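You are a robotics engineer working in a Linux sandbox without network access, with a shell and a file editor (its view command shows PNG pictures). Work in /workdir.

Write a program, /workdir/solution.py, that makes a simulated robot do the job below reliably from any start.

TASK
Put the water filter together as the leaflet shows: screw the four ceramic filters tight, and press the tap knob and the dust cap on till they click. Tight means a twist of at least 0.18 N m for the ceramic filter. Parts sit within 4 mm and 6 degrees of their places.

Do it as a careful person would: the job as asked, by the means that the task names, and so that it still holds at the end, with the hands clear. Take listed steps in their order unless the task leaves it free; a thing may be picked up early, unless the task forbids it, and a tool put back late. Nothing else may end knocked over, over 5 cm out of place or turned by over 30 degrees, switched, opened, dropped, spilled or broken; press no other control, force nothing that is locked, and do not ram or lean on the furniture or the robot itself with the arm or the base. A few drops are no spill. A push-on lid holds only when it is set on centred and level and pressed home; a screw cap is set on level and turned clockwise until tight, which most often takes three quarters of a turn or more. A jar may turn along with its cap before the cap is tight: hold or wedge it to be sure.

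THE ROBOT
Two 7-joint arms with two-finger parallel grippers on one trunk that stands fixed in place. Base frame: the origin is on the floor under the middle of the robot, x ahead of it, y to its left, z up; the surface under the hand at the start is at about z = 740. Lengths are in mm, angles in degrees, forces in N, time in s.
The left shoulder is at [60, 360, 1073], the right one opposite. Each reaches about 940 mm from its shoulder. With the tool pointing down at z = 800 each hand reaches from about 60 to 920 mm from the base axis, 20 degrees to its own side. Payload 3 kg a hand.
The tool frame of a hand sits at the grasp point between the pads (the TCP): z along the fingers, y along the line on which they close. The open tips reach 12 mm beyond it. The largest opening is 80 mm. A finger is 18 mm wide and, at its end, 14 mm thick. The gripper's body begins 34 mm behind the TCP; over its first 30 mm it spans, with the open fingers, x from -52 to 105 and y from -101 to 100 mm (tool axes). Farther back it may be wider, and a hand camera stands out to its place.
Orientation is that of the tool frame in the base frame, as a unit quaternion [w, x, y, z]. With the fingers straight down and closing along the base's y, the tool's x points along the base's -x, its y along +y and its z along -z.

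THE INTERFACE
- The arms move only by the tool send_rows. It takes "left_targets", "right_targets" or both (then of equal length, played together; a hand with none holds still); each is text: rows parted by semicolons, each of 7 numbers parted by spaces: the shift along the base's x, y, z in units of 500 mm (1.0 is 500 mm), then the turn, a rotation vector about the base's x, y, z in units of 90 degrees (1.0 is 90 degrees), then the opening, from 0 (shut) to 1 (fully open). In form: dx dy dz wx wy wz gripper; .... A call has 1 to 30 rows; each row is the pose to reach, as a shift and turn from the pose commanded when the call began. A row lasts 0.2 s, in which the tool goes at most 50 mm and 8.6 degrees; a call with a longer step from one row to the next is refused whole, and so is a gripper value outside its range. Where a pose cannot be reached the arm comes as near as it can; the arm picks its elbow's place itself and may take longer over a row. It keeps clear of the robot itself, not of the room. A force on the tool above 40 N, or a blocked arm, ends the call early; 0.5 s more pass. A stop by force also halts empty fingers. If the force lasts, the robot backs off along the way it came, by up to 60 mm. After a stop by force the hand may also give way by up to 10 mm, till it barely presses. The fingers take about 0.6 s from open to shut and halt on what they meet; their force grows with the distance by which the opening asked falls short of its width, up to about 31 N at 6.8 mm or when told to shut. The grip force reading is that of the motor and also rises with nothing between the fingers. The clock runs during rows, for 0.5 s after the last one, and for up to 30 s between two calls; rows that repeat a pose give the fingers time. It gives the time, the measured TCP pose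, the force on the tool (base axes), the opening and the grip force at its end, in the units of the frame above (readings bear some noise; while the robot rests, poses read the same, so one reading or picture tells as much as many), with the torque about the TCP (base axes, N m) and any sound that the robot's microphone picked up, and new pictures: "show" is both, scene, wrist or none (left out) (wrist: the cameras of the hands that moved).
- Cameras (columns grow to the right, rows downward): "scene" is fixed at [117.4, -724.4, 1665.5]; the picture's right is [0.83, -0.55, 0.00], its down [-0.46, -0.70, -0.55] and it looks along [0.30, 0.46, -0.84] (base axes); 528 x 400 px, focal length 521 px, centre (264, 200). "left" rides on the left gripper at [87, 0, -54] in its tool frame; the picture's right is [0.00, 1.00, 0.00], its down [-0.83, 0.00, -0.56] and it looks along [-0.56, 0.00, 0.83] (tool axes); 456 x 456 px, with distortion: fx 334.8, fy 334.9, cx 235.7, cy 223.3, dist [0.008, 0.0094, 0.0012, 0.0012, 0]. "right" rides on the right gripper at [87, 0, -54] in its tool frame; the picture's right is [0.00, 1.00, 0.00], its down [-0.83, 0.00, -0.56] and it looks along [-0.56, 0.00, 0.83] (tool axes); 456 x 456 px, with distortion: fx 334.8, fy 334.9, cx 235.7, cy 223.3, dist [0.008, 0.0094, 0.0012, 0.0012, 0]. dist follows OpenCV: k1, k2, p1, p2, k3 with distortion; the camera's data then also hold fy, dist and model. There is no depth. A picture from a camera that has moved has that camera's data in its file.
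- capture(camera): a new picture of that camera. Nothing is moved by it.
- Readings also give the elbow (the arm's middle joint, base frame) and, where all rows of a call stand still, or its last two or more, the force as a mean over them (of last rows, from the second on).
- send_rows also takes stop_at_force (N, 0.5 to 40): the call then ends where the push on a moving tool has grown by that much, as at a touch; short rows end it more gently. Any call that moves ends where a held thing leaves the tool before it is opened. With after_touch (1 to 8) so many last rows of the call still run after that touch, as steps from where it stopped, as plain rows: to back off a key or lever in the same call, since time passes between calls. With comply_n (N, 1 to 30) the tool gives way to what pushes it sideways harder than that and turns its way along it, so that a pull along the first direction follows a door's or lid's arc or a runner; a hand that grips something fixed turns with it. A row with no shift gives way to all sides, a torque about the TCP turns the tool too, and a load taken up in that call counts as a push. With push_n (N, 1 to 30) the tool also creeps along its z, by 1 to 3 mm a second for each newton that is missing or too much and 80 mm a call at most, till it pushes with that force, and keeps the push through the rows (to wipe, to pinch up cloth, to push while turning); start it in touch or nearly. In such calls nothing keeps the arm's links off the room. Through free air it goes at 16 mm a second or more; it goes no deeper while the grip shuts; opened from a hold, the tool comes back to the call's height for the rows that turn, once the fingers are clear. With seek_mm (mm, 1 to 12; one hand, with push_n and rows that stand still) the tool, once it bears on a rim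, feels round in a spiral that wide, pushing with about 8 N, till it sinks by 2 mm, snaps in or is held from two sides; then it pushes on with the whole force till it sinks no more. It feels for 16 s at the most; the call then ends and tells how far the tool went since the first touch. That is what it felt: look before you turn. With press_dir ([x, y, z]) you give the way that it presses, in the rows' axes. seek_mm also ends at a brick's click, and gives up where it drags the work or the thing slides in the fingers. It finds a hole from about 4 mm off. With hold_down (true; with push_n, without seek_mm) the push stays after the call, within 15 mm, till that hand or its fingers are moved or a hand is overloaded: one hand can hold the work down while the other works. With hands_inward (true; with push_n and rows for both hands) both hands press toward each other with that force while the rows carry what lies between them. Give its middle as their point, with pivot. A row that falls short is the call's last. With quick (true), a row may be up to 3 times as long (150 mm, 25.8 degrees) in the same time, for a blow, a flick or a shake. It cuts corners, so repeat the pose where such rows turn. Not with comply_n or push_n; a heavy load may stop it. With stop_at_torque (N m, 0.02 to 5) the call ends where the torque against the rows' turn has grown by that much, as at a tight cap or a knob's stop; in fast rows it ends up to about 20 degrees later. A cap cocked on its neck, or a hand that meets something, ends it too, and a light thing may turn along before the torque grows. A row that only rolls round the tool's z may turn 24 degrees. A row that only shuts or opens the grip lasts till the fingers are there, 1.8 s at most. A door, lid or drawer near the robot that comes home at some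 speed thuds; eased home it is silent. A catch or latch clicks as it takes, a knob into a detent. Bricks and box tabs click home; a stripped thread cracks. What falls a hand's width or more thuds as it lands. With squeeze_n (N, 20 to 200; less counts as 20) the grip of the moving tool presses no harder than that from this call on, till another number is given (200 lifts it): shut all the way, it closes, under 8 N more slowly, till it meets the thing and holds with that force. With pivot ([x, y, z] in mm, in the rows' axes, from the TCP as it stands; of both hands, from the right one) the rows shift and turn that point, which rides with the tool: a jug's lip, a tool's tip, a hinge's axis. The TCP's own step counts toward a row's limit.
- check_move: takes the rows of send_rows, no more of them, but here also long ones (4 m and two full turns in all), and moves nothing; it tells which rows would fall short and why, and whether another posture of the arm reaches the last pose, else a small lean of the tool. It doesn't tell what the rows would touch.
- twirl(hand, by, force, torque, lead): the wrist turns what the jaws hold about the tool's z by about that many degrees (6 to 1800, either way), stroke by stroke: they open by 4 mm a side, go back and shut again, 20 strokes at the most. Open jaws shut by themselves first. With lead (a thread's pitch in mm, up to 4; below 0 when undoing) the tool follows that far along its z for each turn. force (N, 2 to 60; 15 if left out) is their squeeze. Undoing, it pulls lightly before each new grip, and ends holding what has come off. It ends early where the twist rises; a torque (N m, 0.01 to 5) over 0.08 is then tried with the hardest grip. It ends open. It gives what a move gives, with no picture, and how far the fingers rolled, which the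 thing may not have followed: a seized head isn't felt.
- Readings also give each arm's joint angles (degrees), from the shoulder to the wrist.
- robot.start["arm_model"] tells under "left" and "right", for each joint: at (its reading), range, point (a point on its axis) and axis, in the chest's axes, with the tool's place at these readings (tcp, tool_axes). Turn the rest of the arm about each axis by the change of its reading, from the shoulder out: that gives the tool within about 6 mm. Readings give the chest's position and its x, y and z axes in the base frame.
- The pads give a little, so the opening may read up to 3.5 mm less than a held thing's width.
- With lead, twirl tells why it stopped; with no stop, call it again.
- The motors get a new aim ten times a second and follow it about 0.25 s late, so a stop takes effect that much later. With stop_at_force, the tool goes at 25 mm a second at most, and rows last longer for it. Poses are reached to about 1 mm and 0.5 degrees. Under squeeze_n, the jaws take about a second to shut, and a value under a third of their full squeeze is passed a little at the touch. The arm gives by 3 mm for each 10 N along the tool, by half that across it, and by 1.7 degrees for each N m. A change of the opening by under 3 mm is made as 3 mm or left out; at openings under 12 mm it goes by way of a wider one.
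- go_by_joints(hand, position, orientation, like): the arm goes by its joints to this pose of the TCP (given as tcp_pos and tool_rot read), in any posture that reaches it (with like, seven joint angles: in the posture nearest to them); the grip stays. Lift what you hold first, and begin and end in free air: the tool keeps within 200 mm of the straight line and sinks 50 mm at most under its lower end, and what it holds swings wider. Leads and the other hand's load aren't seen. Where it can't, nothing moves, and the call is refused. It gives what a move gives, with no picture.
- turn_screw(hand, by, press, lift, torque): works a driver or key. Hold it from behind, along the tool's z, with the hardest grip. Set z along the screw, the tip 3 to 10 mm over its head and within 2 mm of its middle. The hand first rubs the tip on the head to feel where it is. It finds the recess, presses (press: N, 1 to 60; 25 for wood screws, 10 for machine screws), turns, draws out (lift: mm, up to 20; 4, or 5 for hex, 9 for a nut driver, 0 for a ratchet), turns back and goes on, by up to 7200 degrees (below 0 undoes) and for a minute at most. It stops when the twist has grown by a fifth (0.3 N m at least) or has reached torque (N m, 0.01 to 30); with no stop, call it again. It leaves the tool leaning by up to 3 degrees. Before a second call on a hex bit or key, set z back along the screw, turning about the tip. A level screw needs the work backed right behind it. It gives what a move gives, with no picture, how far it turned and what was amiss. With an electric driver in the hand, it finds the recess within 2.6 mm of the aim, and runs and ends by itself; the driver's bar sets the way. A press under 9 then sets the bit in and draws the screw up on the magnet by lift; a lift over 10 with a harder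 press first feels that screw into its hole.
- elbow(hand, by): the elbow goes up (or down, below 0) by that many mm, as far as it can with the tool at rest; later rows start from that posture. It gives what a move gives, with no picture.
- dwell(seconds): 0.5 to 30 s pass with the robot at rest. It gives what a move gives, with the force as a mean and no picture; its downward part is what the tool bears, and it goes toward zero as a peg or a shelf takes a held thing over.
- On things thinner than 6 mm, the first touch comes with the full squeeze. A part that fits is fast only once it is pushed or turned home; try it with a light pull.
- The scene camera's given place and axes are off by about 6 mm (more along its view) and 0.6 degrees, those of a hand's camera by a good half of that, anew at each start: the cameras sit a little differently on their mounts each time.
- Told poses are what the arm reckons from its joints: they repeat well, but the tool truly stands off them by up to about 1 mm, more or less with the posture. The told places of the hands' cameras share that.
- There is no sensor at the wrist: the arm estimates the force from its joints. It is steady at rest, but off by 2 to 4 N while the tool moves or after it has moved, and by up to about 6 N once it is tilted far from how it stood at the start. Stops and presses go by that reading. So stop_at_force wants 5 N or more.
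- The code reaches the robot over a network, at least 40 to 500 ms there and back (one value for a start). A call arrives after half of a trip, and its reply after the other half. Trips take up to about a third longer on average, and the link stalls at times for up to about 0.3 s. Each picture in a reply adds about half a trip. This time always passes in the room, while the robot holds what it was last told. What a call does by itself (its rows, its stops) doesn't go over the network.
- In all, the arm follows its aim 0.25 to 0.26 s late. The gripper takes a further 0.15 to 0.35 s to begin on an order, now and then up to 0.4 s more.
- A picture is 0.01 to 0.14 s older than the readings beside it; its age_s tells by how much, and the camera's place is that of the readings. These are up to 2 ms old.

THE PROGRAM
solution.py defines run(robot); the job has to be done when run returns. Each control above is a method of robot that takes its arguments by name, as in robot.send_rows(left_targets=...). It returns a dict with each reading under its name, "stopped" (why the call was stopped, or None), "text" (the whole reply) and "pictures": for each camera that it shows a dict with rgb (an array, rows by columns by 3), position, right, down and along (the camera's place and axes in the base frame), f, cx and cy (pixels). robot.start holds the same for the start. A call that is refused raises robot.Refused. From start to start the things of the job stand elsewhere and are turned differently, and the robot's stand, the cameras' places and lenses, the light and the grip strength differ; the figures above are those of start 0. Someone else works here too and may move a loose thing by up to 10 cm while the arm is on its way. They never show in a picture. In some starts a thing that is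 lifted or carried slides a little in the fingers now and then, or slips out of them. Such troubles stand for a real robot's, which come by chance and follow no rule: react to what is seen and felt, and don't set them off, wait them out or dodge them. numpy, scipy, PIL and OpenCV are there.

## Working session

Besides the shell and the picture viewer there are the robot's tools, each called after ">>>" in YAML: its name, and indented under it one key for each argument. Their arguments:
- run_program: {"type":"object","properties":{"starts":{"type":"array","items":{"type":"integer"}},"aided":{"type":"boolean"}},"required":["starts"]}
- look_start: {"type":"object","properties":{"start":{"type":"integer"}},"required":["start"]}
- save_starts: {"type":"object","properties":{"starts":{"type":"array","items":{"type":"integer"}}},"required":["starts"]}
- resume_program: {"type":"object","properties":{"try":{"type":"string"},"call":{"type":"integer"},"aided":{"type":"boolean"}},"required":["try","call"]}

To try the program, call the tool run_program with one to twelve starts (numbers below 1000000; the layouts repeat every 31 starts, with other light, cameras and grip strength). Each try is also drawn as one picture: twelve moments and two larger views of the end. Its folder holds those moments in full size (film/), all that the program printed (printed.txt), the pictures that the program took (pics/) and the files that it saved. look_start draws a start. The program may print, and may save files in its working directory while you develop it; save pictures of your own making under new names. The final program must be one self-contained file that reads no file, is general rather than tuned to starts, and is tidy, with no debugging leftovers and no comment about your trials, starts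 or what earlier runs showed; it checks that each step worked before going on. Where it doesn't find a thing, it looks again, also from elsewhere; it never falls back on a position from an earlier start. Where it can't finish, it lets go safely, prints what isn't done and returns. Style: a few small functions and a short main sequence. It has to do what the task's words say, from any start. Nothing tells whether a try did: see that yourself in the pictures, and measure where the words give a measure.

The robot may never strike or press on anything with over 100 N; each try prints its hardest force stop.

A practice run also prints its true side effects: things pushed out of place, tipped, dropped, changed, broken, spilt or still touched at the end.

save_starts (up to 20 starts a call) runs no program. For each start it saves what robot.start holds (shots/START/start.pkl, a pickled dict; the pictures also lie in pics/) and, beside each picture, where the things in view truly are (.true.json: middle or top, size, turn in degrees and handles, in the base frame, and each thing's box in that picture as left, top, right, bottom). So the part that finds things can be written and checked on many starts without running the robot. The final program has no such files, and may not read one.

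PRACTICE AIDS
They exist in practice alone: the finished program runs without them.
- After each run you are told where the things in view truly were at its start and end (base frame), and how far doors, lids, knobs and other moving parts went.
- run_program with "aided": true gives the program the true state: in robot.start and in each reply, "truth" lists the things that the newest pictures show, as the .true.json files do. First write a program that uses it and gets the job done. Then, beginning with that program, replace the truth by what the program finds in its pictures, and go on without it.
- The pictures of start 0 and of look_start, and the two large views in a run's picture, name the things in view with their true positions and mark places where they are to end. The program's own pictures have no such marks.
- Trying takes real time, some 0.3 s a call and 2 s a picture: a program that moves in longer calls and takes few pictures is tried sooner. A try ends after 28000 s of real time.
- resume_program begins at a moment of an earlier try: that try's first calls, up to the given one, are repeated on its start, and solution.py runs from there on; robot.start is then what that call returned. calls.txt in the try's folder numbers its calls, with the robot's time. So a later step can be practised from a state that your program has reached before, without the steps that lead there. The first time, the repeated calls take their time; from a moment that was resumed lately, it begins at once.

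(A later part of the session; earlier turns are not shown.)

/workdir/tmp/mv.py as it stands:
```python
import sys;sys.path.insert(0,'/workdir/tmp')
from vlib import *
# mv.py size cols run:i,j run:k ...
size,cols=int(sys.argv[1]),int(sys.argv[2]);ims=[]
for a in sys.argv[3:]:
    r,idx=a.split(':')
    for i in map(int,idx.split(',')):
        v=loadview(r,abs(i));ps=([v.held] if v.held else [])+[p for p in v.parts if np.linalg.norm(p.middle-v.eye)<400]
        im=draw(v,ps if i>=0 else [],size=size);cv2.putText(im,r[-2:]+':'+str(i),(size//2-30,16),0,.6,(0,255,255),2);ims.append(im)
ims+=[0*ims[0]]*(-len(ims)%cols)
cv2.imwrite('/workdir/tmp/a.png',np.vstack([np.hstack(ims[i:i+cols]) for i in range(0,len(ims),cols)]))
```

```bash
cd /workdir; cat src/e_scene.py src/g_survey.py
```

```text
# ---------------------------------------------------------------- the scene

COUNTS = {"plate": 1, "lid": 1, "clear": 1, "filter": 4, "black": 1, "beige": 1, "cap": 1, "cup": 1, "plug": 1, "knob": 1, "washer": 4}
FLOORS = {"tank": 50, "plate": 11, "lid": 11}
LEAFLET_LINES = np.linspace(-203, 203, 5)  # the upright lines between its pictures


def gaps(balls, things):
    """The distance of each sphere (x, y, z, radius) from the nearest of the things."""
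    found = np.full(balls.shape[:-1], 99.0)
    for thing in things:
        found = np.minimum(found, thing.distance(balls[..., :3]) - balls[..., 3])
    return found


def grid(step, low=(180, -750), high=(950, 750)):
    return np.stack(np.meshgrid(*[np.arange(a, b, step) for a, b in zip(low, high)], indexing="ij"), -1).astype(float)


def find_mat(views):
    """The green mat, as a block."""
    places = np.insert(grid(3), 2, MAT, axis=2)
    green = sum(view.colours[-1][view.cells(places)] * view.free[view.cells(places)] for view in views)
    seen = sum(view.free[view.cells(places)] for view in views)
    labels, count = ndimage.label(ndimage.binary_opening(green > 0.45 * seen, iterations=2))
    large = np.bincount(labels.ravel())[labels] * (labels > 0) > 500
    if not large.any():
        raise Trouble("the mat was not found")
    middle, size, yaw = cv2.minAreaRect(np.float32(places[large, :2]))
    return Block(pose([*middle, TABLE], turn(Z, yaw)), [size[0] / 2 + 1, size[1] / 2 + 1, MAT - TABLE])


def feature_points(views):
    """Points in space where features that match between two views meet."""
    sift, matcher, found = cv2.SIFT_create(contrastThreshold=0.02), cv2.BFMatcher(), []
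    features = [sift.detectAndCompute(np.uint8(view.image.mean(2).clip(0, 255)), view.free) for view in views]
    for (a, (keys_a, marks_a)), (b, (keys_b, marks_b)) in itertools.combinations(zip(views, features), 2):
        if min(len(keys_a), len(keys_b)) < 2:
            continue
        pairs = [(keys_a[best.queryIdx].pt, keys_b[best.trainIdx].pt)
                 for best, second in matcher.knnMatch(marks_a, marks_b, k=2) if best.distance < 0.8 * second.distance]
        pixels = np.reshape(pairs, (-1, 2, 2))
        ray_a, ray_b, base = a.rays(pixels[:, 0]), b.rays(pixels[:, 1]), b.eye - a.eye
        normal = np.cross(ray_a, ray_b)
        length = (np.cross(base, ray_b) * normal).sum(1) / ((normal ** 2).sum(1) + 1e-9)
        good = (np.abs(unit(normal) @ base) < 3) & (np.linalg.norm(normal, axis=1) > 0.15) & (length > 80) & (length < 900)
        found.extend(a.eye + (length[:, None] * ray_a)[good])
    return np.reshape(found, (-1, 3))


def find_leaflet(views, mat):
    """The leaflet's leaning board with the room behind it, as a list of at most one block."""
    points = feature_points(views)
    points = points[(points[:, 2] > MAT + 10) & (mat.distance(points * [1, 1, 0] + TABLE * Z) > 10)]
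    best, chance = points[:0], np.random.default_rng(0)
    for _ in range(1500 * (len(points) > 20)):
        a, b, c = points[chance.choice(len(points), 3, replace=False)]
        normal = unit(np.cross(b - a, c - a))
        near = np.abs((points - a) @ normal) < 4
        if 0.2 < abs(normal[2]) < 0.75 and near.sum() > len(best):
            best = points[near]
    if len(best) < 20:
        return []
    normal = np.linalg.svd(best - best.mean(0), full_matrices=False)[2][2]
    normal *= np.sign(normal[2])
    sideways = unit(np.cross(Z, normal))
    frame = pose(best.mean(0), np.c_[sideways, np.cross(normal, sideways), normal])
    foot, across = (TABLE - frame[2, 3]) / frame[2, 1], np.arange(-400, 400, 2)
    places = carry(frame, box_corners(across, foot + np.arange(20, 160, 4), [0]).reshape(len(across), -1, 3))
    shown = [view.free[view.cells(places)] for view in views]
    lines = sum(seen * ndimage.convolve1d(np.log(view.image[view.cells(places)].mean(2) + 20), [1, 0, -2, 0, 1], axis=0)
                for view, seen in zip(views, shown)) / (sum(shown) + 0.5)
    lines = ndimage.maximum_filter1d(np.median(lines, axis=1), 3)
    grid_lines = sum(np.interp(across + offset, across, lines) for offset in LEAFLET_LINES)
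    covered = (np.abs(carry(inverse(frame), best)[:, 0] - across[:, None]) < LEAFLET_LINES[-1] + 10).sum(1)
    middle = across[np.argmax(grid_lines * covered ** 2.0)]
    return [Block(frame @ pose([middle, foot + 140, -98]), [LEAFLET_LINES[-1] + 22, 180, 100])]


def attitudes(kind):
    """The ways in which a part of this kind may rest."""
    upright = [turn(Z, yaw) for yaw in {"tank": range(0, 360, 20), "plate": range(0, 90, 15)}.get(kind, [0])]
    lying = [turn(Z, yaw) @ turn(Y, 90) for yaw in range(0, 360, 15)]
    return upright + lying * (kind in ("knob", "black", "beige", "filter", "plug"))


def resting(kind, rotation, place):
    """The pose of a part that rests with its middle above that place."""
    shape = SHAPES[kind]
    return pose([*(place - rotation @ Z * shape.height / 2)[:2], place[2] - shape.lowest(rotation)], rotation)


class Scene:
    """What is known of the table: the mat, the leaflet, the stack that is built so far and the loose parts."""

    def __init__(self):
        self.mat, self.stack, self.loose = Block(pose([550, 0, TABLE]), [1, 1, 1]), [], []
        self.mishaps, self.flaws = 0, []
        self.fixtures = [Block(pose([600, 0, TABLE]), [400, 800, 200])]  # all the room that is not yet seen

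    @property
    def ground(self):
        return [self.mat, Block(pose([600, 0, TABLE - 50]), [2000, 2000, 50])]

    def things(self, *without):
        return [thing for thing in self.fixtures + self.stack + self.loose if thing not in without]

    def floor(self, places):
        """The points under these places (x, y) on which something would come to rest."""
        points = np.insert(places, 2, MAT - 1, axis=1)
        points[:, 2] = np.where(self.mat.distance(points) < 0, MAT, TABLE)
        for part in self.stack:
            if part.kind in FLOORS:
                points[np.linalg.norm(places - part.middle[:2], axis=1) < 72, 2] = part.T[2, 3] + FLOORS[part.kind]
        return points

    def guesses(self, kind, views, count):
        """The best rough matches for a part of this kind."""
        shape, found, best = SHAPES[kind], [], []
        places = self.floor(grid(4 if shape.radius < 50 else 6).reshape(-1, 2))
        places = places[np.all(np.abs(places - self.mat.T[:3, 3]) < np.abs(self.mat.T[:3, :3]) @ self.mat.half + (110, 260, 999), axis=1)]
        middles = places + Z * min(shape.radius, shape.height / 2)
        seen = np.array([view.sees(middles, self.things()) for view in views])
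        likely = sum(shown * view.hints(shape, middles) for view, shown in zip(views, seen)) > 0.6 * seen.sum(0)
        places, seen = places[likely], seen[:, likely]
        tiles = np.unique(places // (160, 160, 40), axis=0, return_inverse=True)[1]
        for tile in np.unique(tiles):
            inside = tiles == tile
            middle = places[inside].mean(0)
            useful = np.argsort(-seen[:, inside].mean(1) * [1 + unit(view.eye - middle)[2] for view in views])[:4]
            for rotation in attitudes(kind):
                grades = rough_grades(Part(kind, resting(kind, rotation, middle)), places[inside] - middle,
                                      [views[i] for i in useful], seen[useful][:, inside])
                found += [(grades[i], places[inside][i], rotation) for i in np.argsort(-grades)[:12] if grades[i] > 0.07]
        for _, place, rotation in sorted(found, key=lambda guess: -guess[0]):
            part = Part(kind, resting(kind, rotation, place))
            if len(best) < count and all(np.linalg.norm(part.middle - other.middle) > 25 or part.axis @ other.axis < 0 for other in best):
                best.append(part)
        return best

    def leaning(self, part, rotation):
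        """The pose in which a part comes to rest across the mat's edge, if on the flat it is turned so."""
        poses = []
        for axis, lean in itertools.product(self.mat.T[:3, :2].T, range(-30, 31)):
            T = resting(part.kind, turn(axis, lean) @ rotation, np.r_[part.middle[:2], TABLE])
            points = carry(T, part.shape.skin)
            over = self.mat.distance(points * [1, 1, 0] + (MAT - 1) * Z) < 0
            poses.append(moved(T, np.max(MAT - points[over, 2], initial=0) * Z))
        return min(poses, key=lambda T: carry(T, part.shape.height / 2 * Z)[2])

    def settle(self, part, views, snap=True):
        """Fits a roughly known part to the views, most likely lying or standing flat. Gives its grade.
        With snap, it is then set right down on the floor."""
        floor = self.floor(np.r_[[part.middle], part.middle + 1.2 * (carry(part.T, part.shape.skin) - part.middle)][:, :2])
        level = np.sign(part.axis[2]) * Z if abs(part.axis[2]) > 0.7 else unit(part.axis * [1, 1, 0])
        flat = resting(part.kind, aligning(part.axis, level) @ part.T[:3, :3], floor[0])
        uneven, slope = np.ptp(floor[:, 2]) > 0, 7 if max(part.shape.radius, part.shape.height) > 50 else 22
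        others, wide = self.things(part), [4, 4, 4, slope, slope, 8]
        score = refine(part, views, others, pose(part.middle), flat, [4, 4, 0.4 if snap else 1, 0.1, 0.1, 8], wide, 8 if uneven else 3)
        if uneven and score < 0.7 and floor[0, 2] <= MAT:
            tilted = Part(part.kind, self.leaning(part, flat[:3, :3]))
            second = refine(tilted, views, others, pose(tilted.middle), tilted.T, [3, 3, 1.5, 2, 2, 8], wide, 3)
            score, part.T = (second, tilted.T) if second > score + 0.04 else (score, part.T)
        sunk = floor[:, 2].min() - part.T[2, 3] - part.shape.lowest(part.T[:3, :3])
        if snap and -3 < sunk < 5:
            part.T = moved(part.T, sunk * Z)
        return score

    def has_room(self, part, found):
        """Whether the part overlaps neither the known things nor those just found."""
        skin = carry(part.T, part.shape.skin)
        return (all((thing.distance(skin) < -2).mean() < 0.05 for thing in self.things() + found)
                and all(np.linalg.norm(other.middle - part.middle) > 6 for other in self.loose + self.stack + found if other.kind == part.kind))

    def showing(self, part, views):
        """The nearest of the views that show most of the part."""
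        points = some(30, carry(part.T, part.shape.skin + 2 * part.shape.normals))[0]
        shown = [view for view in views if view.sees(points, self.things(part)).mean() > 0.6]
        return sorted(shown, key=lambda view: np.linalg.norm(view.eye - part.middle))[:4]

    def sift(self, graded, least):
        """Those of the graded parts that reach the least grade and leave room for each other, the best first."""
        found = []
        for score, part in sorted(graded, key=lambda entry: -entry[0]):
            if score > least and self.has_room(part, found):
                found.append(part)
        return found

    def search(self, kind, views, count, hunches=()):
        """Up to so many parts of this kind that the views show and that are not yet known."""
        graded = []
        for part in [part for part in hunches if part.kind == kind] + self.guesses(kind, views, 2 * count + 15):
            if len(graded) > 2 * count + 3 and len(self.sift(graded, 0.5)) >= count:
                break
            if near := self.showing(part, views):
                graded.append((self.settle(part, near), part))
        return self.sift(graded, 0.2 if kind == "tank" else 0.35)[:count]

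    def move_stack(self, part, T):
        """Moves the whole stack so that this part of it has the pose T."""
        change = T @ inverse(part.T)
        for member in self.stack:
            member.T = change @ member.T

    def locate(self, base, views, *held):
        """Measures where the stack stands, by one of its parts and those on top of it. Tells whether they were seen."""
        members = [part for part in self.stack[self.stack.index(base):] if part.shape.clear == base.shape.clear]
        seen = Part(base.kind, base.T, joined(members))
        score = track(seen, views, self.things(*members) + list(held), base.T, 12, 16 * (base.kind in ("tank", "plate")))
        log("base", base.kind, score, difference(base.T, seen.T).round(1))
        if score > 0.3:
            self.move_stack(base, seen.T)
        return score > 0.3

    def find_tank(self, views):
        """Looks for the tank anywhere in the views; what is built on it goes with it. The tap and the
        colours of the sockets tell which way it faces; if they don't, it has not turned."""
        known, self.stack = self.stack, []
        found = self.search("tank", views, 1)
        near, self.stack = found and self.showing(found[0], views), known or found
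        if not near:
            raise Trouble("the tank was not found")
        body, *fittings = SHAPES["tank"].solids
        yaws = heading(self.stack[0].T[:, 0]), heading(found[0].T[:, 0]), heading(-found[0].T[:, 0])
        poses = [pose([*found[0].T[:2, 3], MAT], turn(Z, yaw)) for yaw in yaws]
        grades = [grade(Part("tank", T, Shape(*fittings)), near, [Part("tank", T, Shape(body))]) for T in poses]
        log("tank", np.round(yaws), np.round(grades, 2))
        self.move_stack(self.stack[0], poses[np.argmax(np.add(grades, (0.1, 0, 0)))])

    def update(self, views, hunches=()):
        """Forgets the loose parts that the views don't bear out, and looks in them for all that are missing."""
        base = [part for part in self.stack if part.kind in FLOORS][-1]
        if (near := self.showing(base, views)) and not self.locate(base, near):
            self.find_tank(views)
        for part in self.loose[:]:
            if (near := self.showing(part, views)) and self.settle(part, near) < 0.35:
                self.loose.remove(part)
        for kind, count in COUNTS.items():
            if missing := count - sum(part.kind == kind for part in self.stack + self.loose):
                self.loose += self.search(kind, views, missing, hunches)

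# ---------------------------------------------------------------- finding things

ASIDE = (0, 25, -25, 45, -45, 10, -10, 35)  # each new attempt at a step looks from another direction


def look_round(arm, aims):
    """The views that the arm gets of the aims, each (point, distance, azimuth, elevation)."""
    arm.other.park()
    views = []
    for aim in aims:
        try:
            views.append(arm.look_at(*aim))
        except Trouble as trouble:
            print("One view is left out:", trouble)
    return views


def sweep(arms):
    """Views of the whole mat and its surroundings."""
    middle, aside, views = arms[0].scene.mat.T[:3, 3], ASIDE[arms[0].scene.mishaps], []
    for arm in arms:
        views += look_round(arm, [(middle + (x, y * arm.sign, 0), 400, azimuth * arm.sign + aside, elevation) for x, y, azimuth, elevation in
                                  ((0, 460, 0, 80), (110, 400, 10, 55), (-20, 270, 0, 85), (110, 220, -15, 55), (0, 50, 0, 80))])
    return views


def calibrate(arm, tank):
    """Finds the tilt of the arm's camera from views all round the tank. Gives these views."""
    aside = ASIDE[arm.scene.mishaps] - 35 * arm.sign
    views = look_round(arm, [(tank.middle + 20 * Z, 250, azimuth + aside, elevation)
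                             for azimuth, elevation in ((-80, 66), (0, 50), (80, 66), (0, 85))])
    if len(views) < 3:
        raise Trouble(f"the {arm.side} hand cannot look round the tank")
    for windows, tilting in (((12, 8, 5), False), ((8, 5, 4, 3, 2, 2, 1.5), True)):
        fit(tank, tank.T, [5, 5, 0.3, 0.1, 0.1, 5], views, (), windows, calibrate=tilting)
    log("calibration", arm.side, agreement(tank, views), (arm.camera.pads - PADS).round(2), arm.camera.tilt.round(2))
    if agreement(tank, views) < 0.4:
        raise Trouble(f"the {arm.side} camera could not be calibrated on the tank")
    return views


def survey(arms):
    """Finds the mat, the leaflet, the tank and the loose parts."""
    scene, aside = arms[0].scene, ASIDE[arms[0].scene.mishaps]
    views = [view for arm in arms for view in look_round(arm, [([540, 260 * arm.sign, MAT], 540, aside, 75)])]
    scene.mat = find_mat(views)
    views += sweep(arms[::-1])
    for arm in arms:
        arm.camera.find_pads([view for view in views if view.camera is arm.camera])
    scene.fixtures = find_leaflet(views, scene.mat)
    scene.find_tank(views)
    views += [view for arm in arms for view in calibrate(arm, scene.stack[0])]
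    scene.mat = find_mat(views)
    scene.fixtures = find_leaflet(views, scene.mat) or scene.fixtures
    scene.update(views)
```

```bash
cd /workdir; cat src/f_hand.py src/d_arm.py
```

```text
SWEEP = 250


def crowding(room, least, easy):
    """A cost that is nothing for more room than easy and endless for less than least."""
    return np.where(room < least, np.inf, 6 * (np.maximum(easy - room, 0) / (easy - least)) ** 2)


class Arm:
    """One arm with its hand and camera. While it holds a part, grasp is that part's pose in the tool frame
    and width its size between the fingers.
    The offset brings the TCP's readings into line with the places told for the camera."""

    def __init__(self, robot, side, scene):
        self.robot, self.side, self.scene, self.sign = robot, side, scene, 1 if side == "left" else -1
        self.linkage, self.camera, self.asked = Linkage(robot.start, side), Camera(robot.start["pictures"][side]), 80
        self.berth = pose([330, 560 * self.sign, 1220], turn(Z, 30 * self.sign) @ DOWN)
        self.columns = [Block(pose(self.linkage.points[1] * (1, mirror, 1) - 170 * Z), [0, 0, 170], margin)
                        for mirror, margin in ((1, 80), (-1, 148))]  # the two arms stand on these
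        self.other, self.held, self.grasp, self.barred = None, None, None, []
        self.width, self.clicked, self.offset, self.chance = 0, False, np.zeros(3), np.random.default_rng(0)
        self.note(robot.start)

    def note(self, reply):
        side = self.side
        self.tool = pose(reply[side + "_tcp_pos"] + self.offset, Rotation.from_quat(np.roll(reply[side + "_tool_rot"], -1)).as_matrix())
        self.q, self.opening = np.array(reply[side + "_joint angles"]), reply[side + "_opening"]
        self.push = reply[side + "_contact_force"][2]
        self.clicked |= bool(re.search("heard:.*(snap|click)", reply["text"]))
        if self.held:
            self.held.T = self.tool @ self.grasp
            if "left the tool" in (reply["stopped"] or ""):
                part, self.held = self.held, None
                raise Trouble(f"the {part.kind} slipped")
        return reply

    def call(self, control, **arguments):
        try:
            return self.note(getattr(self.robot, control)(**arguments))
        except self.robot.Refused as refusal:
            raise Refusal(f"the {self.side} arm refused: {refusal}") from None

    def rows(self, changes, **options):
        text = ";".join(" ".join(f"{value:.5f}" for value in (*change / np.repeat([500, 90], 3), self.asked / 80)) for change in changes)
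        return self.call("send_rows", **{self.side + "_targets": text}, **options)

    def slide(self, goal, step=25, **options):
        """Moves the tool straight to the goal, by at most step in each row."""
        change = difference(self.tool, goal)
        count = min(int(max(np.linalg.norm(change[:3]) / step, np.linalg.norm(change[3:]) / 6)) + 1, 30)
        return self.rows(np.outer(np.arange(1, count + 1) / count, change), **options)

    def land(self, goal, force):
        """Slides to the goal more and more slowly, so that a touch near it is gentle."""
        self.rows(np.outer(1 - np.linspace(1, 0, 15)[1:] ** 2, difference(self.tool, goal)), stop_at_force=force)

    def grip(self, opening, **options):
        self.asked = opening
        return self.rows(np.zeros((3, 6)), **options)

    @property
    def gripping(self):
        return self.opening > self.asked + 0.5

    def ease(self):
        """Takes most of a lasting downward push off."""
        if self.push > 8:
            self.rows([np.r_[0.25 * self.push * Z, 0, 0, 0]])

    def roll(self, degrees, step, **options):
        """Turns the tool clockwise as seen from above."""
        return self.rows(np.outer(np.linspace(0, degrees, int(abs(degrees) / step) + 2)[1:], [0, 0, 0, 0, 0, -1]), **options)

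    @property
    def leeway(self):
        """How far the wrist may still turn clockwise, out of its whole SWEEP."""
        return SWEEP / 2 + self.sign * (self.q[6] - (self.linkage.low[6] + self.linkage.high[6]) / 2)

    def carrying(self, target, height):
        """The tool's pose with the held part that high above the target."""
        return pose(height * Z) @ target @ inverse(self.grasp)

    def view(self):
        picture = self.robot.capture(camera=self.side)["pictures"][self.side]
        change = carry(camera_pose(picture), TCP) - self.tool[:3, 3]
        self.offset, self.tool = self.offset + change, moved(self.tool, change)
        return View(picture, self.camera, self.tool, self.opening)

    def load(self):
        """Spheres in the tool frame that cover the hand and what it holds."""
        skin = carry(self.grasp, some(150, self.held.shape.skin)[0]) if self.held else np.zeros((0, 3))
        return np.r_[hand_spheres(self.opening), np.insert(skin, 3, 2, axis=1)]

    def bulk(self, q):
        """For each posture, spheres that roughly cover the forearm and the hand."""
        return np.concatenate([self.linkage.spheres(q), placed(self.linkage.forward(q)[0], np.array([[0, 0, -60, 115]]))], axis=1)

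    def own_gaps(self, q):
        """For each posture, about how far the arm keeps from the columns and from the other arm."""
        own, other = self.bulk(q), self.other.bulk(self.other.q[None])[0]
        apart = np.linalg.norm(own[:, :, None, :3] - other[:, :3], axis=3) - own[:, :, None, 3] - other[:, 3]
        return np.minimum(apart.min((1, 2)), gaps(own[:, :-1], self.columns).min(1))

    def rate(self, goals, starts, costs):
        """Adds to the costs of tool poses that of the best posture in which the arm slides there from the
        starts. Gives these costs and the postures at the starts."""
        totals, chosen = np.full(len(goals), np.inf), np.zeros((len(goals), 7))
        for batch in np.array_split(np.argsort(costs), len(costs) // 80 + 1):
            batch = batch[costs[batch] < totals.min() + 1]
            if not len(batch):
                break
            postures, strain = self.linkage.postures(goals[batch])
            index, variant = np.nonzero(np.isfinite(strain))
            if not len(index):
                continue
            q, strain, index = postures[index, variant], strain[index, variant], batch[index]
            q_start, reached = self.linkage.solve(starts[index], q)
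            room = gaps(self.linkage.spheres(q), self.scene.things() + self.scene.ground + self.columns).min(1)
            total = (costs[index] + np.maximum(strain, self.linkage.strain(q_start)) + np.where(reached, 0, np.inf)
                     + crowding(room, 5, 40) + np.abs(q - self.q).sum(1) / 400 + 2 * self.scene.mishaps * self.chance.random(len(q))
                     + sum(30 * (np.abs(q_start - barred).max(1) < 20) for barred in self.barred))
            for i in np.argsort(-total):
                totals[index[i]], chosen[index[i]] = total[i], q_start[i]
        return totals, chosen

    def route_cost(self, route):
        """Grows with the length of a way through these postures, the more where it runs low or near things."""
        q = np.concatenate([np.linspace(a, b, int(np.abs(b - a).max() / 2) + 2) for a, b in zip(route, route[1:])])
        balls = np.concatenate([placed(self.linkage.forward(q)[0], self.load()), self.linkage.spheres(q)], axis=1)
        room = gaps(balls, self.scene.things() + self.scene.ground).min(1)
        if room.min() < min(8, room[0] - 1, room[-1] - 1):
            return np.inf
        room = np.minimum(room, self.own_gaps(q) + 10)
        steps = np.diff(balls[:, :, :3], axis=0)
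        low = np.maximum(MAT + 130 - balls[1:, :, 2].min(1), 0) / 20
        return (np.linalg.norm(steps, axis=2).max(1) * (1 + (np.maximum(50 - room[1:], 0) / 12) ** 2)
                + np.linalg.norm(steps[:, :, :2], axis=2).max(1) * low).sum() + 60 * len(route)

    def roomier(self, tool, reach):
        """No shift if the hand has room at this pose, or else the level one of that length that gives it the most."""
        shifts = np.array([pose()] + [pose(reach * turn(Z, yaw) @ X) for yaw in range(0, 360, 30)])
        return shifts[gaps(placed(shifts @ tool, self.load()), self.scene.things()).min(1).clip(max=40).argmax()]

    def routes(self, q, attempt):
        """Ways to the posture q: straight, or raised at the start, the middle and the end; wider ones with each attempt."""
        ends = np.array([self.q, (self.q + q) / 2, q])
        raised = np.array([self.roomier(pose(40 * Z) @ tool, 40 + 15 * attempt) @ pose(height * Z) @ tool
                           for tool in self.linkage.forward(ends)[0] for height in (30, 110, 200, 320)])
        scattered = np.repeat(ends, 4, axis=0) + 6 * attempt * self.chance.normal(size=(12, 7))
        starts, middles, finishes = self.linkage.solve(raised, scattered)[0].reshape(3, 4, 7)
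        routes = [[self.q, *a, *b, q] for a in ([], *starts[:, None]) for b in ([], *finishes[:, None])]
        routes += [[self.q, starts[0], a, b, q] for a, b in zip(starts[2:], finishes[:2])]
        routes += [[self.q, a, b, finishes[0], q] for a, b in zip(starts[:2], finishes[2:])]
        return routes + [[self.q, a, middle, b, q] for a, b in zip(starts, finishes) for middle in middles[1:]]

    def travel(self, goal, q):
        """Takes the tool to the goal, in about that posture, over whatever is in the way."""
        for attempt in range(6):
            routes = self.routes(q, attempt)
            costs = [self.route_cost(route) * (1 + attempt * self.chance.random()) for route in routes]
            if np.isfinite(min(costs)):
                with contextlib.suppress(Refusal):
                    return self.follow(routes[np.argmin(costs)], goal)
        self.barred.append(q)
        raise Trouble(f"the {self.side} arm finds no free way")

    def follow(self, route, goal):
        stops = np.concatenate([np.linspace(a, b, int(np.abs(b - a).max() / 60) + 2)[1:] for a, b in zip(route, route[1:])])
        for tool, posture in zip([*self.linkage.forward(stops)[0][:-1], goal], stops):
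            reply = self.call("go_by_joints", hand=self.side, position=(tool[:3, 3] - self.offset).tolist(), like=posture.tolist(),
                              orientation=np.roll(Rotation.from_matrix(tool[:3, :3]).as_quat(), 1).tolist())
            if reply["stopped"]:
                raise Trouble(f"the {self.side} arm was stopped: {reply['stopped']}")

    def go_near(self, goals, costs):
        """Travels to the cheapest of the tool poses that is in free air. Gives its index."""
        room = gaps(placed(goals, self.load()), self.scene.things() + self.scene.ground + self.columns).min(1)
        costs, postures = self.rate(goals, goals, costs + crowding(room, 15, 50))
        if not np.isfinite(costs.min()):
            raise Trouble(f"the {self.side} arm cannot get there")
        self.travel(goals[costs.argmin()], postures[costs.argmin()])
        return costs.argmin()

    def look_at(self, point, distance, azimuth=0, elevation=70):
        """A view of the point from about that distance, looking along about that direction."""
        changes = np.array(list(itertools.product((0, 40, 100), (0, -15, 15, -35, 35, -60, 60), (0, -10, 10, -20, -30))))
        goals = []
        for far, aside, down in changes + (distance, azimuth, elevation):
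            looking, hand = turn(Z, aside) @ turn(Y, down) @ X, turn(Z, aside) @ turn(Y, down - 56) @ DOWN
            goals.append(pose(point - far * looking - hand @ [87, 0, -54], hand))
        self.go_near(np.array(goals), np.abs(changes) @ [0.04, 0.08, 0.15])
        return self.view()

    @property
    def parked(self):
        return np.linalg.norm(self.tool[:3, 3] - self.berth[:3, 3]) < 20

    def park(self):
        """Goes out of the other arm's way."""
        if not self.parked:
            self.go_near(self.berth[None], np.zeros(1))

# ---------------------------------------------------------------- the arms

def spheres(radius, xs, ys, zs):
    return [(x, y, z, radius) for x in xs for y in ys for z in zs]


DOWN = np.diag([-1.0, 1.0, -1.0])
FINGER = np.array(spheres(3, (-6, 0, 6), (3, 7, 11), (9, 3, -3, -8)) + [(0, 12, -15, 9), (0, 17, -23, 9), (0, 17, -30, 10)])
PALM = np.array(spheres(10, (-9, 9), np.linspace(-91, 91, 15), (-44,)) + spheres(22, (0,), np.linspace(-80, 80, 9), (-62, -85))
                + spheres(11, (-41,), (-7, 7), (-51, -62, -73)) + spheres(46, (0,), (0,), (-145, -185, -225))
                + [(90, 0, -61, 23), (65, 0, -73, 10), (45, 0, -83, 10), (0, -65, -122, 28), (0, 80, -112, 20)])


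def hand_spheres(opening):
    finger = FINGER + [0, opening / 2, 0, 0]
    return np.r_[finger, finger * [1, -1, 1, 1], PALM]


def placed(poses, balls):
    """The spheres (x, y, z, radius), carried by each of the poses."""
    centres = balls[:, :3] @ poses[:, :3, :3].transpose(0, 2, 1) + poses[:, None, :3, 3]
    return np.dstack([centres, np.broadcast_to(balls[:, 3], centres.shape[:2])])


class Linkage:
    """Kinematics of one arm, for many postures (joint angles in degrees) at once."""
    REST, EASY = np.array([10, 5, 0, 115, 0, 60, -45]), np.array([90, 70, 60, 70, 90, 80, 200])

    def __init__(self, start, side):
        model, chest = start["arm_model"][side], pose(start["chest position"], np.transpose(start["chest axes"]))
        self.zero, (self.low, self.high) = np.array(model["at"]), np.transpose(model["range"])
        self.points, self.axes = carry(chest, model["point"]), unit(model["axis"] @ chest[:3, :3].T)
        self.tool = chest @ pose(model["tcp"], Rotation.from_matrix(np.transpose(model["tool_axes"])).as_matrix())

    def forward(self, q):
        T, points, axes = np.tile(np.eye(4), (len(q), 1, 1)), [], []
        for point, axis, change in zip(self.points, self.axes, (q - self.zero).T):
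            points.append(T[:, :3, :3] @ point + T[:, :3, 3])
            axes.append(T[:, :3, :3] @ axis)
            T[:, :3, :3] = T[:, :3, :3] @ turn(np.outer(change, axis), 1)
            T[:, :3, 3] = points[-1] - T[:, :3, :3] @ point
        return T @ self.tool, np.stack(points, 1), np.stack(axes, 1)

    def overrun(self, q):
        """How far, in tens of degrees, each joint is into the last stretch before a limit."""
        return (np.maximum(q - self.high + 25, 0) + np.minimum(q - self.low - 25, 0)) / 10

    def strain(self, q):
        straight, flipped = np.maximum(60 - q[:, 3], 0) / 15, np.maximum(np.abs(q[:, 4]) - 80, 0) / 15
        return (((q - self.REST) / self.EASY) ** 2 + self.overrun(q) ** 2).sum(1) + straight ** 2 + flipped ** 2

    def solve(self, goals, q, relax=0, steps=14):
        """Postures near q that reach the goals, and whether they do. The first steps also relax the posture."""
        for step in range(relax + steps):
            T, points, axes = self.forward(q)
            spin = Rotation.from_matrix(goals[:, :3, :3] @ T[:, :3, :3].transpose(0, 2, 1)).as_rotvec()
            error = np.c_[(goals[:, :3, 3] - T[:, :3, 3]) / 300, spin][:, :, None]
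            J = np.dstack([np.cross(axes, T[:, None, :3, 3] - points) / 300, axes]).transpose(0, 2, 1)
            pull = -0.04 * (step < relax) * (100 * (q - self.REST) / self.EASY ** 2 + 2 * self.overrun(q))[:, :, None]
            share = J.transpose(0, 2, 1) / (1 + self.overrun(q) ** 4)[:, :, None]
            change = (pull + share @ np.linalg.solve(J @ share + 5e-4 * np.eye(6), error - J @ pull))[:, :, 0]
            change *= np.minimum(1, 0.5 / (np.abs(change).max(1, keepdims=True) + 1e-9))
            q = np.clip(q + np.degrees(change), self.low + 6, self.high - 6)
        return q, np.linalg.norm(error[:, :, 0], axis=1) < 3e-3

    def postures(self, goals):
        """For each goal, several postures that reach it, and their strain (infinite where none does)."""
        seeds = np.array([[15, 15, j3, 115, j5, 50, j7] for j3, j5 in ((0, 0), (20, -80), (-20, 80)) for j7 in (-130, 40)])
        q, reached = self.solve(np.repeat(goals, len(seeds), 0), np.tile(seeds, (len(goals), 1)), relax=24, steps=8)
        return q.reshape(len(goals), -1, 7), np.where(reached, self.strain(q), np.inf).reshape(len(goals), -1)

    def spheres(self, q):
        """Spheres that cover the forearm and the wrist."""
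        _, points, axes = self.forward(q)
        elbow, wrist, across = points[:, 3], points[:, 4], axes[:, 5]
        centres = [elbow + (wrist - elbow) * part for part in (0, 0.25, 0.5, 0.75)]
        centres += [wrist + across * 70, wrist - across * 25, wrist + across * 60 + (elbow - wrist) * 0.25]
        return np.dstack([np.stack(centres, 1), np.tile([80, 75, 65, 55, 58, 58, 55], (len(q), 1))])
```

```bash
cd /workdir; python tmp/mv.py 400 3 031_start128:27,28,29,35,37,50,65,80,95; cat src/b_parts.py
```

```text
# ---------------------------------------------------------------- the parts

# Middle and reach of each colour in log(red / green), log(blue / green) and brightness.
COLOURS = {"pale": (0.01, -0.07, 200, 0.13, 0.16, 155), "black": (-0.05, -0.04, 15, 0.2, 0.18, 58),
           "red": (0.9, -0.2, 80, 0.55, 0.4, 200), "blue": (-0.5, 0.35, 80, 0.42, 0.23, 200),
           "yellow": (0.12, -0.95, 80, 0.25, 0.5, 200), "brown": (0.15, -0.28, 70, 0.13, 0.17, 100),
           "tint": (-0.26, 0.05, 110, 0.19, 0.12, 200), "green": (-0.25, -0.18, 80, 0.16, 0.13, 200)}


class Shape:
    """Solids of revolution with parallel axes. A solid is (x, y, profile); a profile runs
    anticlockwise through corners (radius, height, colour of the face that follows)."""

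    def __init__(self, *solids, clear=False):
        self.solids, self.clear, self.fields, self.colours = solids, clear, [], []
        faces, rings = [], []
        for x, y, profile in solids:
            corners = np.array([corner[:2] for corner in profile], float)
            normals = unit(np.roll(corners, -1, 0) - corners)[:, ::-1] * [1, -1]
            for i, (r, h, colour) in enumerate(profile):
                r1, h1 = corners[(i + 1) % len(corners)]
                if r or r1:
                    faces.append([x, y, r, h, r1, h1, *normals[i]])
                    self.colours.append(list(COLOURS).index(colour) if colour else -1)
                if r:
                    rings.append([x, y, r, h, *normals[i], *normals[i - 1]])
            inside = np.zeros((400, 220), np.uint8)
            cv2.fillPoly(inside, [np.round(corners + [0, 120]).astype(np.int32)], 1)
            field = ndimage.distance_transform_edt(1 - inside) - ndimage.distance_transform_edt(inside) + inside
            self.fields.append((x, y, field))
        self.faces, self.rings = np.array(faces), np.array(rings)
        self.radius, self.height = self.rings[:, 2].max(), self.rings[:, 3].max()
        self.skin, self.normals, face = self.on_faces(max(4, self.radius / 8))
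        self.telling = list(set(self.colours) - {-1, 0}) or [0]
        self.colours = np.array(self.colours)[face]

    @staticmethod
    def around(rows, angles):
        """Points and normals for rows of (x, y, radius, height, normal's radial and axial part)."""
        x, y, r, h, radial, axial = rows.T
        c, s = np.cos(angles), np.sin(angles)
        return np.c_[x + r * c, y + r * s, h], np.c_[radial * c, radial * s, axial]

    @staticmethod
    def spread(counts):
        """For so many samples on each item: the item's index and the sample's place in 0..1."""
        index = np.repeat(np.arange(len(counts)), counts)
        return index, (np.arange(len(index)) - (np.cumsum(counts) - counts)[index] + 0.5) / counts[index]

    def along_faces(self, step):
        f = self.faces
        index, part = self.spread(np.maximum(np.linalg.norm(f[:, 4:6] - f[:, 2:4], axis=1) // step, 1).astype(int))
        f = f[index]
        return np.c_[f[:, :2], f[:, 2:4] + part[:, None] * (f[:, 4:6] - f[:, 2:4]), f[:, 6:]], index

    def on_faces(self, step):
        """Points all over the surface, with their normals and the faces that they lie on."""
        rows, face = self.along_faces(step)
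        index, part = self.spread(np.maximum(6.3 * rows[:, 2] // step, 3).astype(int))
        return *self.around(rows[index], 2 * np.pi * part), face[index]

    def outline(self, eye, step):
        """Points, tangents, normals and weights of the rims and of the silhouette as seen from eye."""
        index, part = self.spread(np.maximum(6.3 * self.rings[:, 2] // step, 8).astype(int))
        rims, after = self.around(self.rings[index, :6], 2 * np.pi * part)
        before = self.around(self.rings[index][:, [0, 1, 2, 3, 6, 7]], 2 * np.pi * part)[1]
        crease = (before * (eye - rims)).sum(1) * (after * (eye - rims)).sum(1) > 0
        rim_tangents = np.c_[-np.sin(2 * np.pi * part), np.cos(2 * np.pi * part), 0 * part]
        rows = self.along_faces(step)[0]
        rows = rows[rows[:, 4] > 0.05]
        away = eye[:2] - rows[:, :2]
        cosine = (rows[:, 2] - rows[:, 5] * (eye[2] - rows[:, 3]) / rows[:, 4]) / (np.linalg.norm(away, axis=1) + 1e-6)
        rows, away, cosine = (a[np.abs(cosine) < 1] for a in (rows, away, cosine))
        angles = (np.arctan2(away[:, 1], away[:, 0]) + np.outer([-1, 1], np.arccos(cosine))).ravel()
        sides, side_normals = self.around(np.tile(rows, (2, 1)), angles)
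        side_tangents = np.cross(side_normals, np.c_[-np.sin(angles), np.cos(angles), 0 * angles])
        return (np.r_[rims, sides], np.r_[rim_tangents, side_tangents], np.r_[unit(before + after), side_normals],
                np.r_[np.where(crease, 0.4 - 0.4 * (before * after).sum(1), 1), np.ones(len(sides))])

    def hides(self, points, eye):
        """Whether the shape lies between each point and the eye."""
        hidden = np.zeros(len(points), bool)
        rays = eye - points
        middle = [0, 0, self.height / 2] - points
        near = np.linalg.norm(np.cross(unit(rays), middle), axis=1) < 1.2 * np.hypot(self.radius, self.height / 2)
        if self.clear or not near.any():
            return hidden
        x, y, r0, h0, r1, h1 = self.faces[:, :6].T
        ox, oy, oh = points[near, :1] - x, points[near, 1:2] - y, points[near, 2:] - h0
        dx, dy, dh = rays[near, :1], rays[near, 1:2], rays[near, 2:] + 1e-9
        flat = h0 == h1
        rise, spread = np.where(flat, 1, h1 - h0), np.where(flat, r1 - r0, 1)
        r, dr = r0 + oh * (r1 - r0) / rise, dh * (r1 - r0) / rise
        a, b, c = dx * dx + dy * dy - dr * dr + 1e-9, ox * dx + oy * dy - r * dr, ox * ox + oy * oy - r * r
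        root = b * b - a * c
        t = np.where(flat, -oh / dh, (np.array([-1, 1])[:, None, None] * np.sqrt(np.abs(root)) - b) / a)
        part = np.where(flat, (np.hypot(ox + t * dx, oy + t * dy) - r0) / spread, (oh + t * dh) / rise)
        hidden[near] = ((flat | (root > 0)) & (part >= 0) & (part <= 1) & (t > 0) & (t < 1)).any((0, 2))
        return hidden

    def lowest(self, rotation):
        """The height of the lowest point when the shape is turned so about its origin."""
        return (self.rings[:, [0, 1, 3]] @ rotation[2] - self.rings[:, 2] * np.hypot(*rotation[2, :2])).min()

    def distance(self, points):
        found = np.inf
        for x, y, field in self.fields:
            row = np.clip(points[..., 2] + 120.5, 0, 399).astype(int)
            column = np.minimum(np.hypot(points[..., 0] - x, points[..., 1] - y) + 0.5, 219).astype(int)
            found = np.minimum(found, field[row, column])
        return found


def solid(colour, *corners, at=(0, 0)):
    """A solid of one colour; a corner that names a colour changes it from there on."""
    profile = []
    for r, h, *name in corners:
        colour = name[0] if name else colour
        profile.append((r, h, colour))
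    return *at, profile


def cartridge(colour, nub):
    return Shape(solid(colour, (0, 0), (19.9, 0), (19.9, 55), (15, 59), (9, 59, nub), (9, 79), (8, 80), (0, 80)))


STUDS = [(30, 30), (-30, 30), (-30, -30), (30, -30)]
TAP, SOCKETS = (98, 0), {"black": (0, -32), "beige": (0, 32)}
SOCKET = (21.3, 50), (26.3, 50), (26.3, 70), (22.3, 70)
SHAPES = {
    "tank": Shape(solid("blue", (0, 0), (75, 0), (75, 44, None), (75, 140), (71.7, 140), (71.7, 50, "pale"), (0, 50)),
                  solid("pale", (0, 56), (13, 56), (13, 84), (9.5, 84), (8, 60), (0, 60), at=TAP),
                  solid("black", *SOCKET, at=SOCKETS["black"]), solid("brown", *SOCKET, at=SOCKETS["beige"])),
    "knob": Shape(solid("pale", (0, 0), (6.3, 0), (7.2, 3), (7.2, 20, "red"), (12.8, 20), (12.8, 32), (11, 34), (0, 34))),
    "black": cartridge("black", "black"),
    "beige": cartridge("brown", "brown"),
    "plate": Shape(solid("blue", (0, 0), (71, 0), (71, 7), (79.2, 7), (79.2, 22.6), (76, 22.6), (76, 11), (6.9, 11),
                         (6.9, 41), (0, 41)),
                   *[solid("pale", (0, 11), (5, 11), (5, 31), (4, 32), (0, 32), at=stud) for stud in STUDS]),
    "washer": Shape(solid("red", (6.7, 0), (14.9, 0), (14.9, 8), (6.7, 8))),
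    "filter": Shape(solid("pale", (0, 16), (5.5, 16), (7.3, 0), (18.9, 0), (18.9, 11.5), (18.4, 56.5), (14, 62.5),
                          (12.8, 62.5), (12.8, 78.3), (11.1, 80), (0, 80))),
    "clear": Shape(solid("tint", (71.8, 0), (74.9, 0), (74.9, 98), (71.8, 98)), clear=True),
    "lid": Shape(solid("blue", (23.2, 0), (71, 0), (71, 7), (78, 7), (78, 11), (27, 11), (27, 27), (23.2, 27))),
    "cup": Shape(solid("pale", (0, 0), (20.3, 0), (21, 14), (27, 14), (27, 27), (19.3, 27), (17.4, 4), (0, 4))),
    "plug": Shape(solid("yellow", (0, 0), (14.5, 0), (16.5, 2), (16.5, 33), (14.5, 35), (0, 35))),
    "cap": Shape(solid("black", (0, 14), (18, 14), (18, 0), (27, 0), (27, 17), (24, 20), (0, 20))),
}


class Part:
    def __init__(self, kind, T, shape=None):
        self.kind, self.shape, self.T, self.detours = kind, shape or SHAPES[kind], T, 0

    @property
    def axis(self):
        return self.T[:3, 2]

    @property
    def middle(self):
        return carry(self.T, [0, 0, self.shape.height / 2])

    def hides(self, points, eye):
        back = inverse(self.T)
        return self.shape.hides(carry(back, points), carry(back, eye))

    def distance(self, points):
        return self.shape.distance(carry(inverse(self.T), points))


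def joined(parts):
    """The shape of upright parts taken together, in the frame of the first."""
    return Shape(*[(x + dx, y + dy, [(r, h + z, colour) for r, h, colour in profile])
                   for part in parts for x, y, z in carry(inverse(parts[0].T), [part.T[:3, 3]])
                   for dx, dy, profile in part.shape.solids], clear=parts[0].shape.clear)


class Block:
    """A box with the given half sizes about the origin of T, and a margin to be kept round it."""

    def __init__(self, T, half, margin=0):
        self.T, self.half, self.margin = T, np.array(half), margin

    def hides(self, points, eye):
        points, eye = carry(inverse(self.T), points), carry(inverse(self.T), eye)
        crossings = (np.array([-self.half, self.half])[:, None] - points) / (eye - points + 1e-9)
        return np.maximum(crossings.min(0).max(1), 0) < np.minimum(crossings.max(0).min(1), 1)

    def distance(self, points):
        beyond = np.abs(carry(inverse(self.T), points)) - self.half
        return np.linalg.norm(np.maximum(beyond, 0), axis=-1) + np.minimum(beyond.max(-1), 0) - self.margin
```

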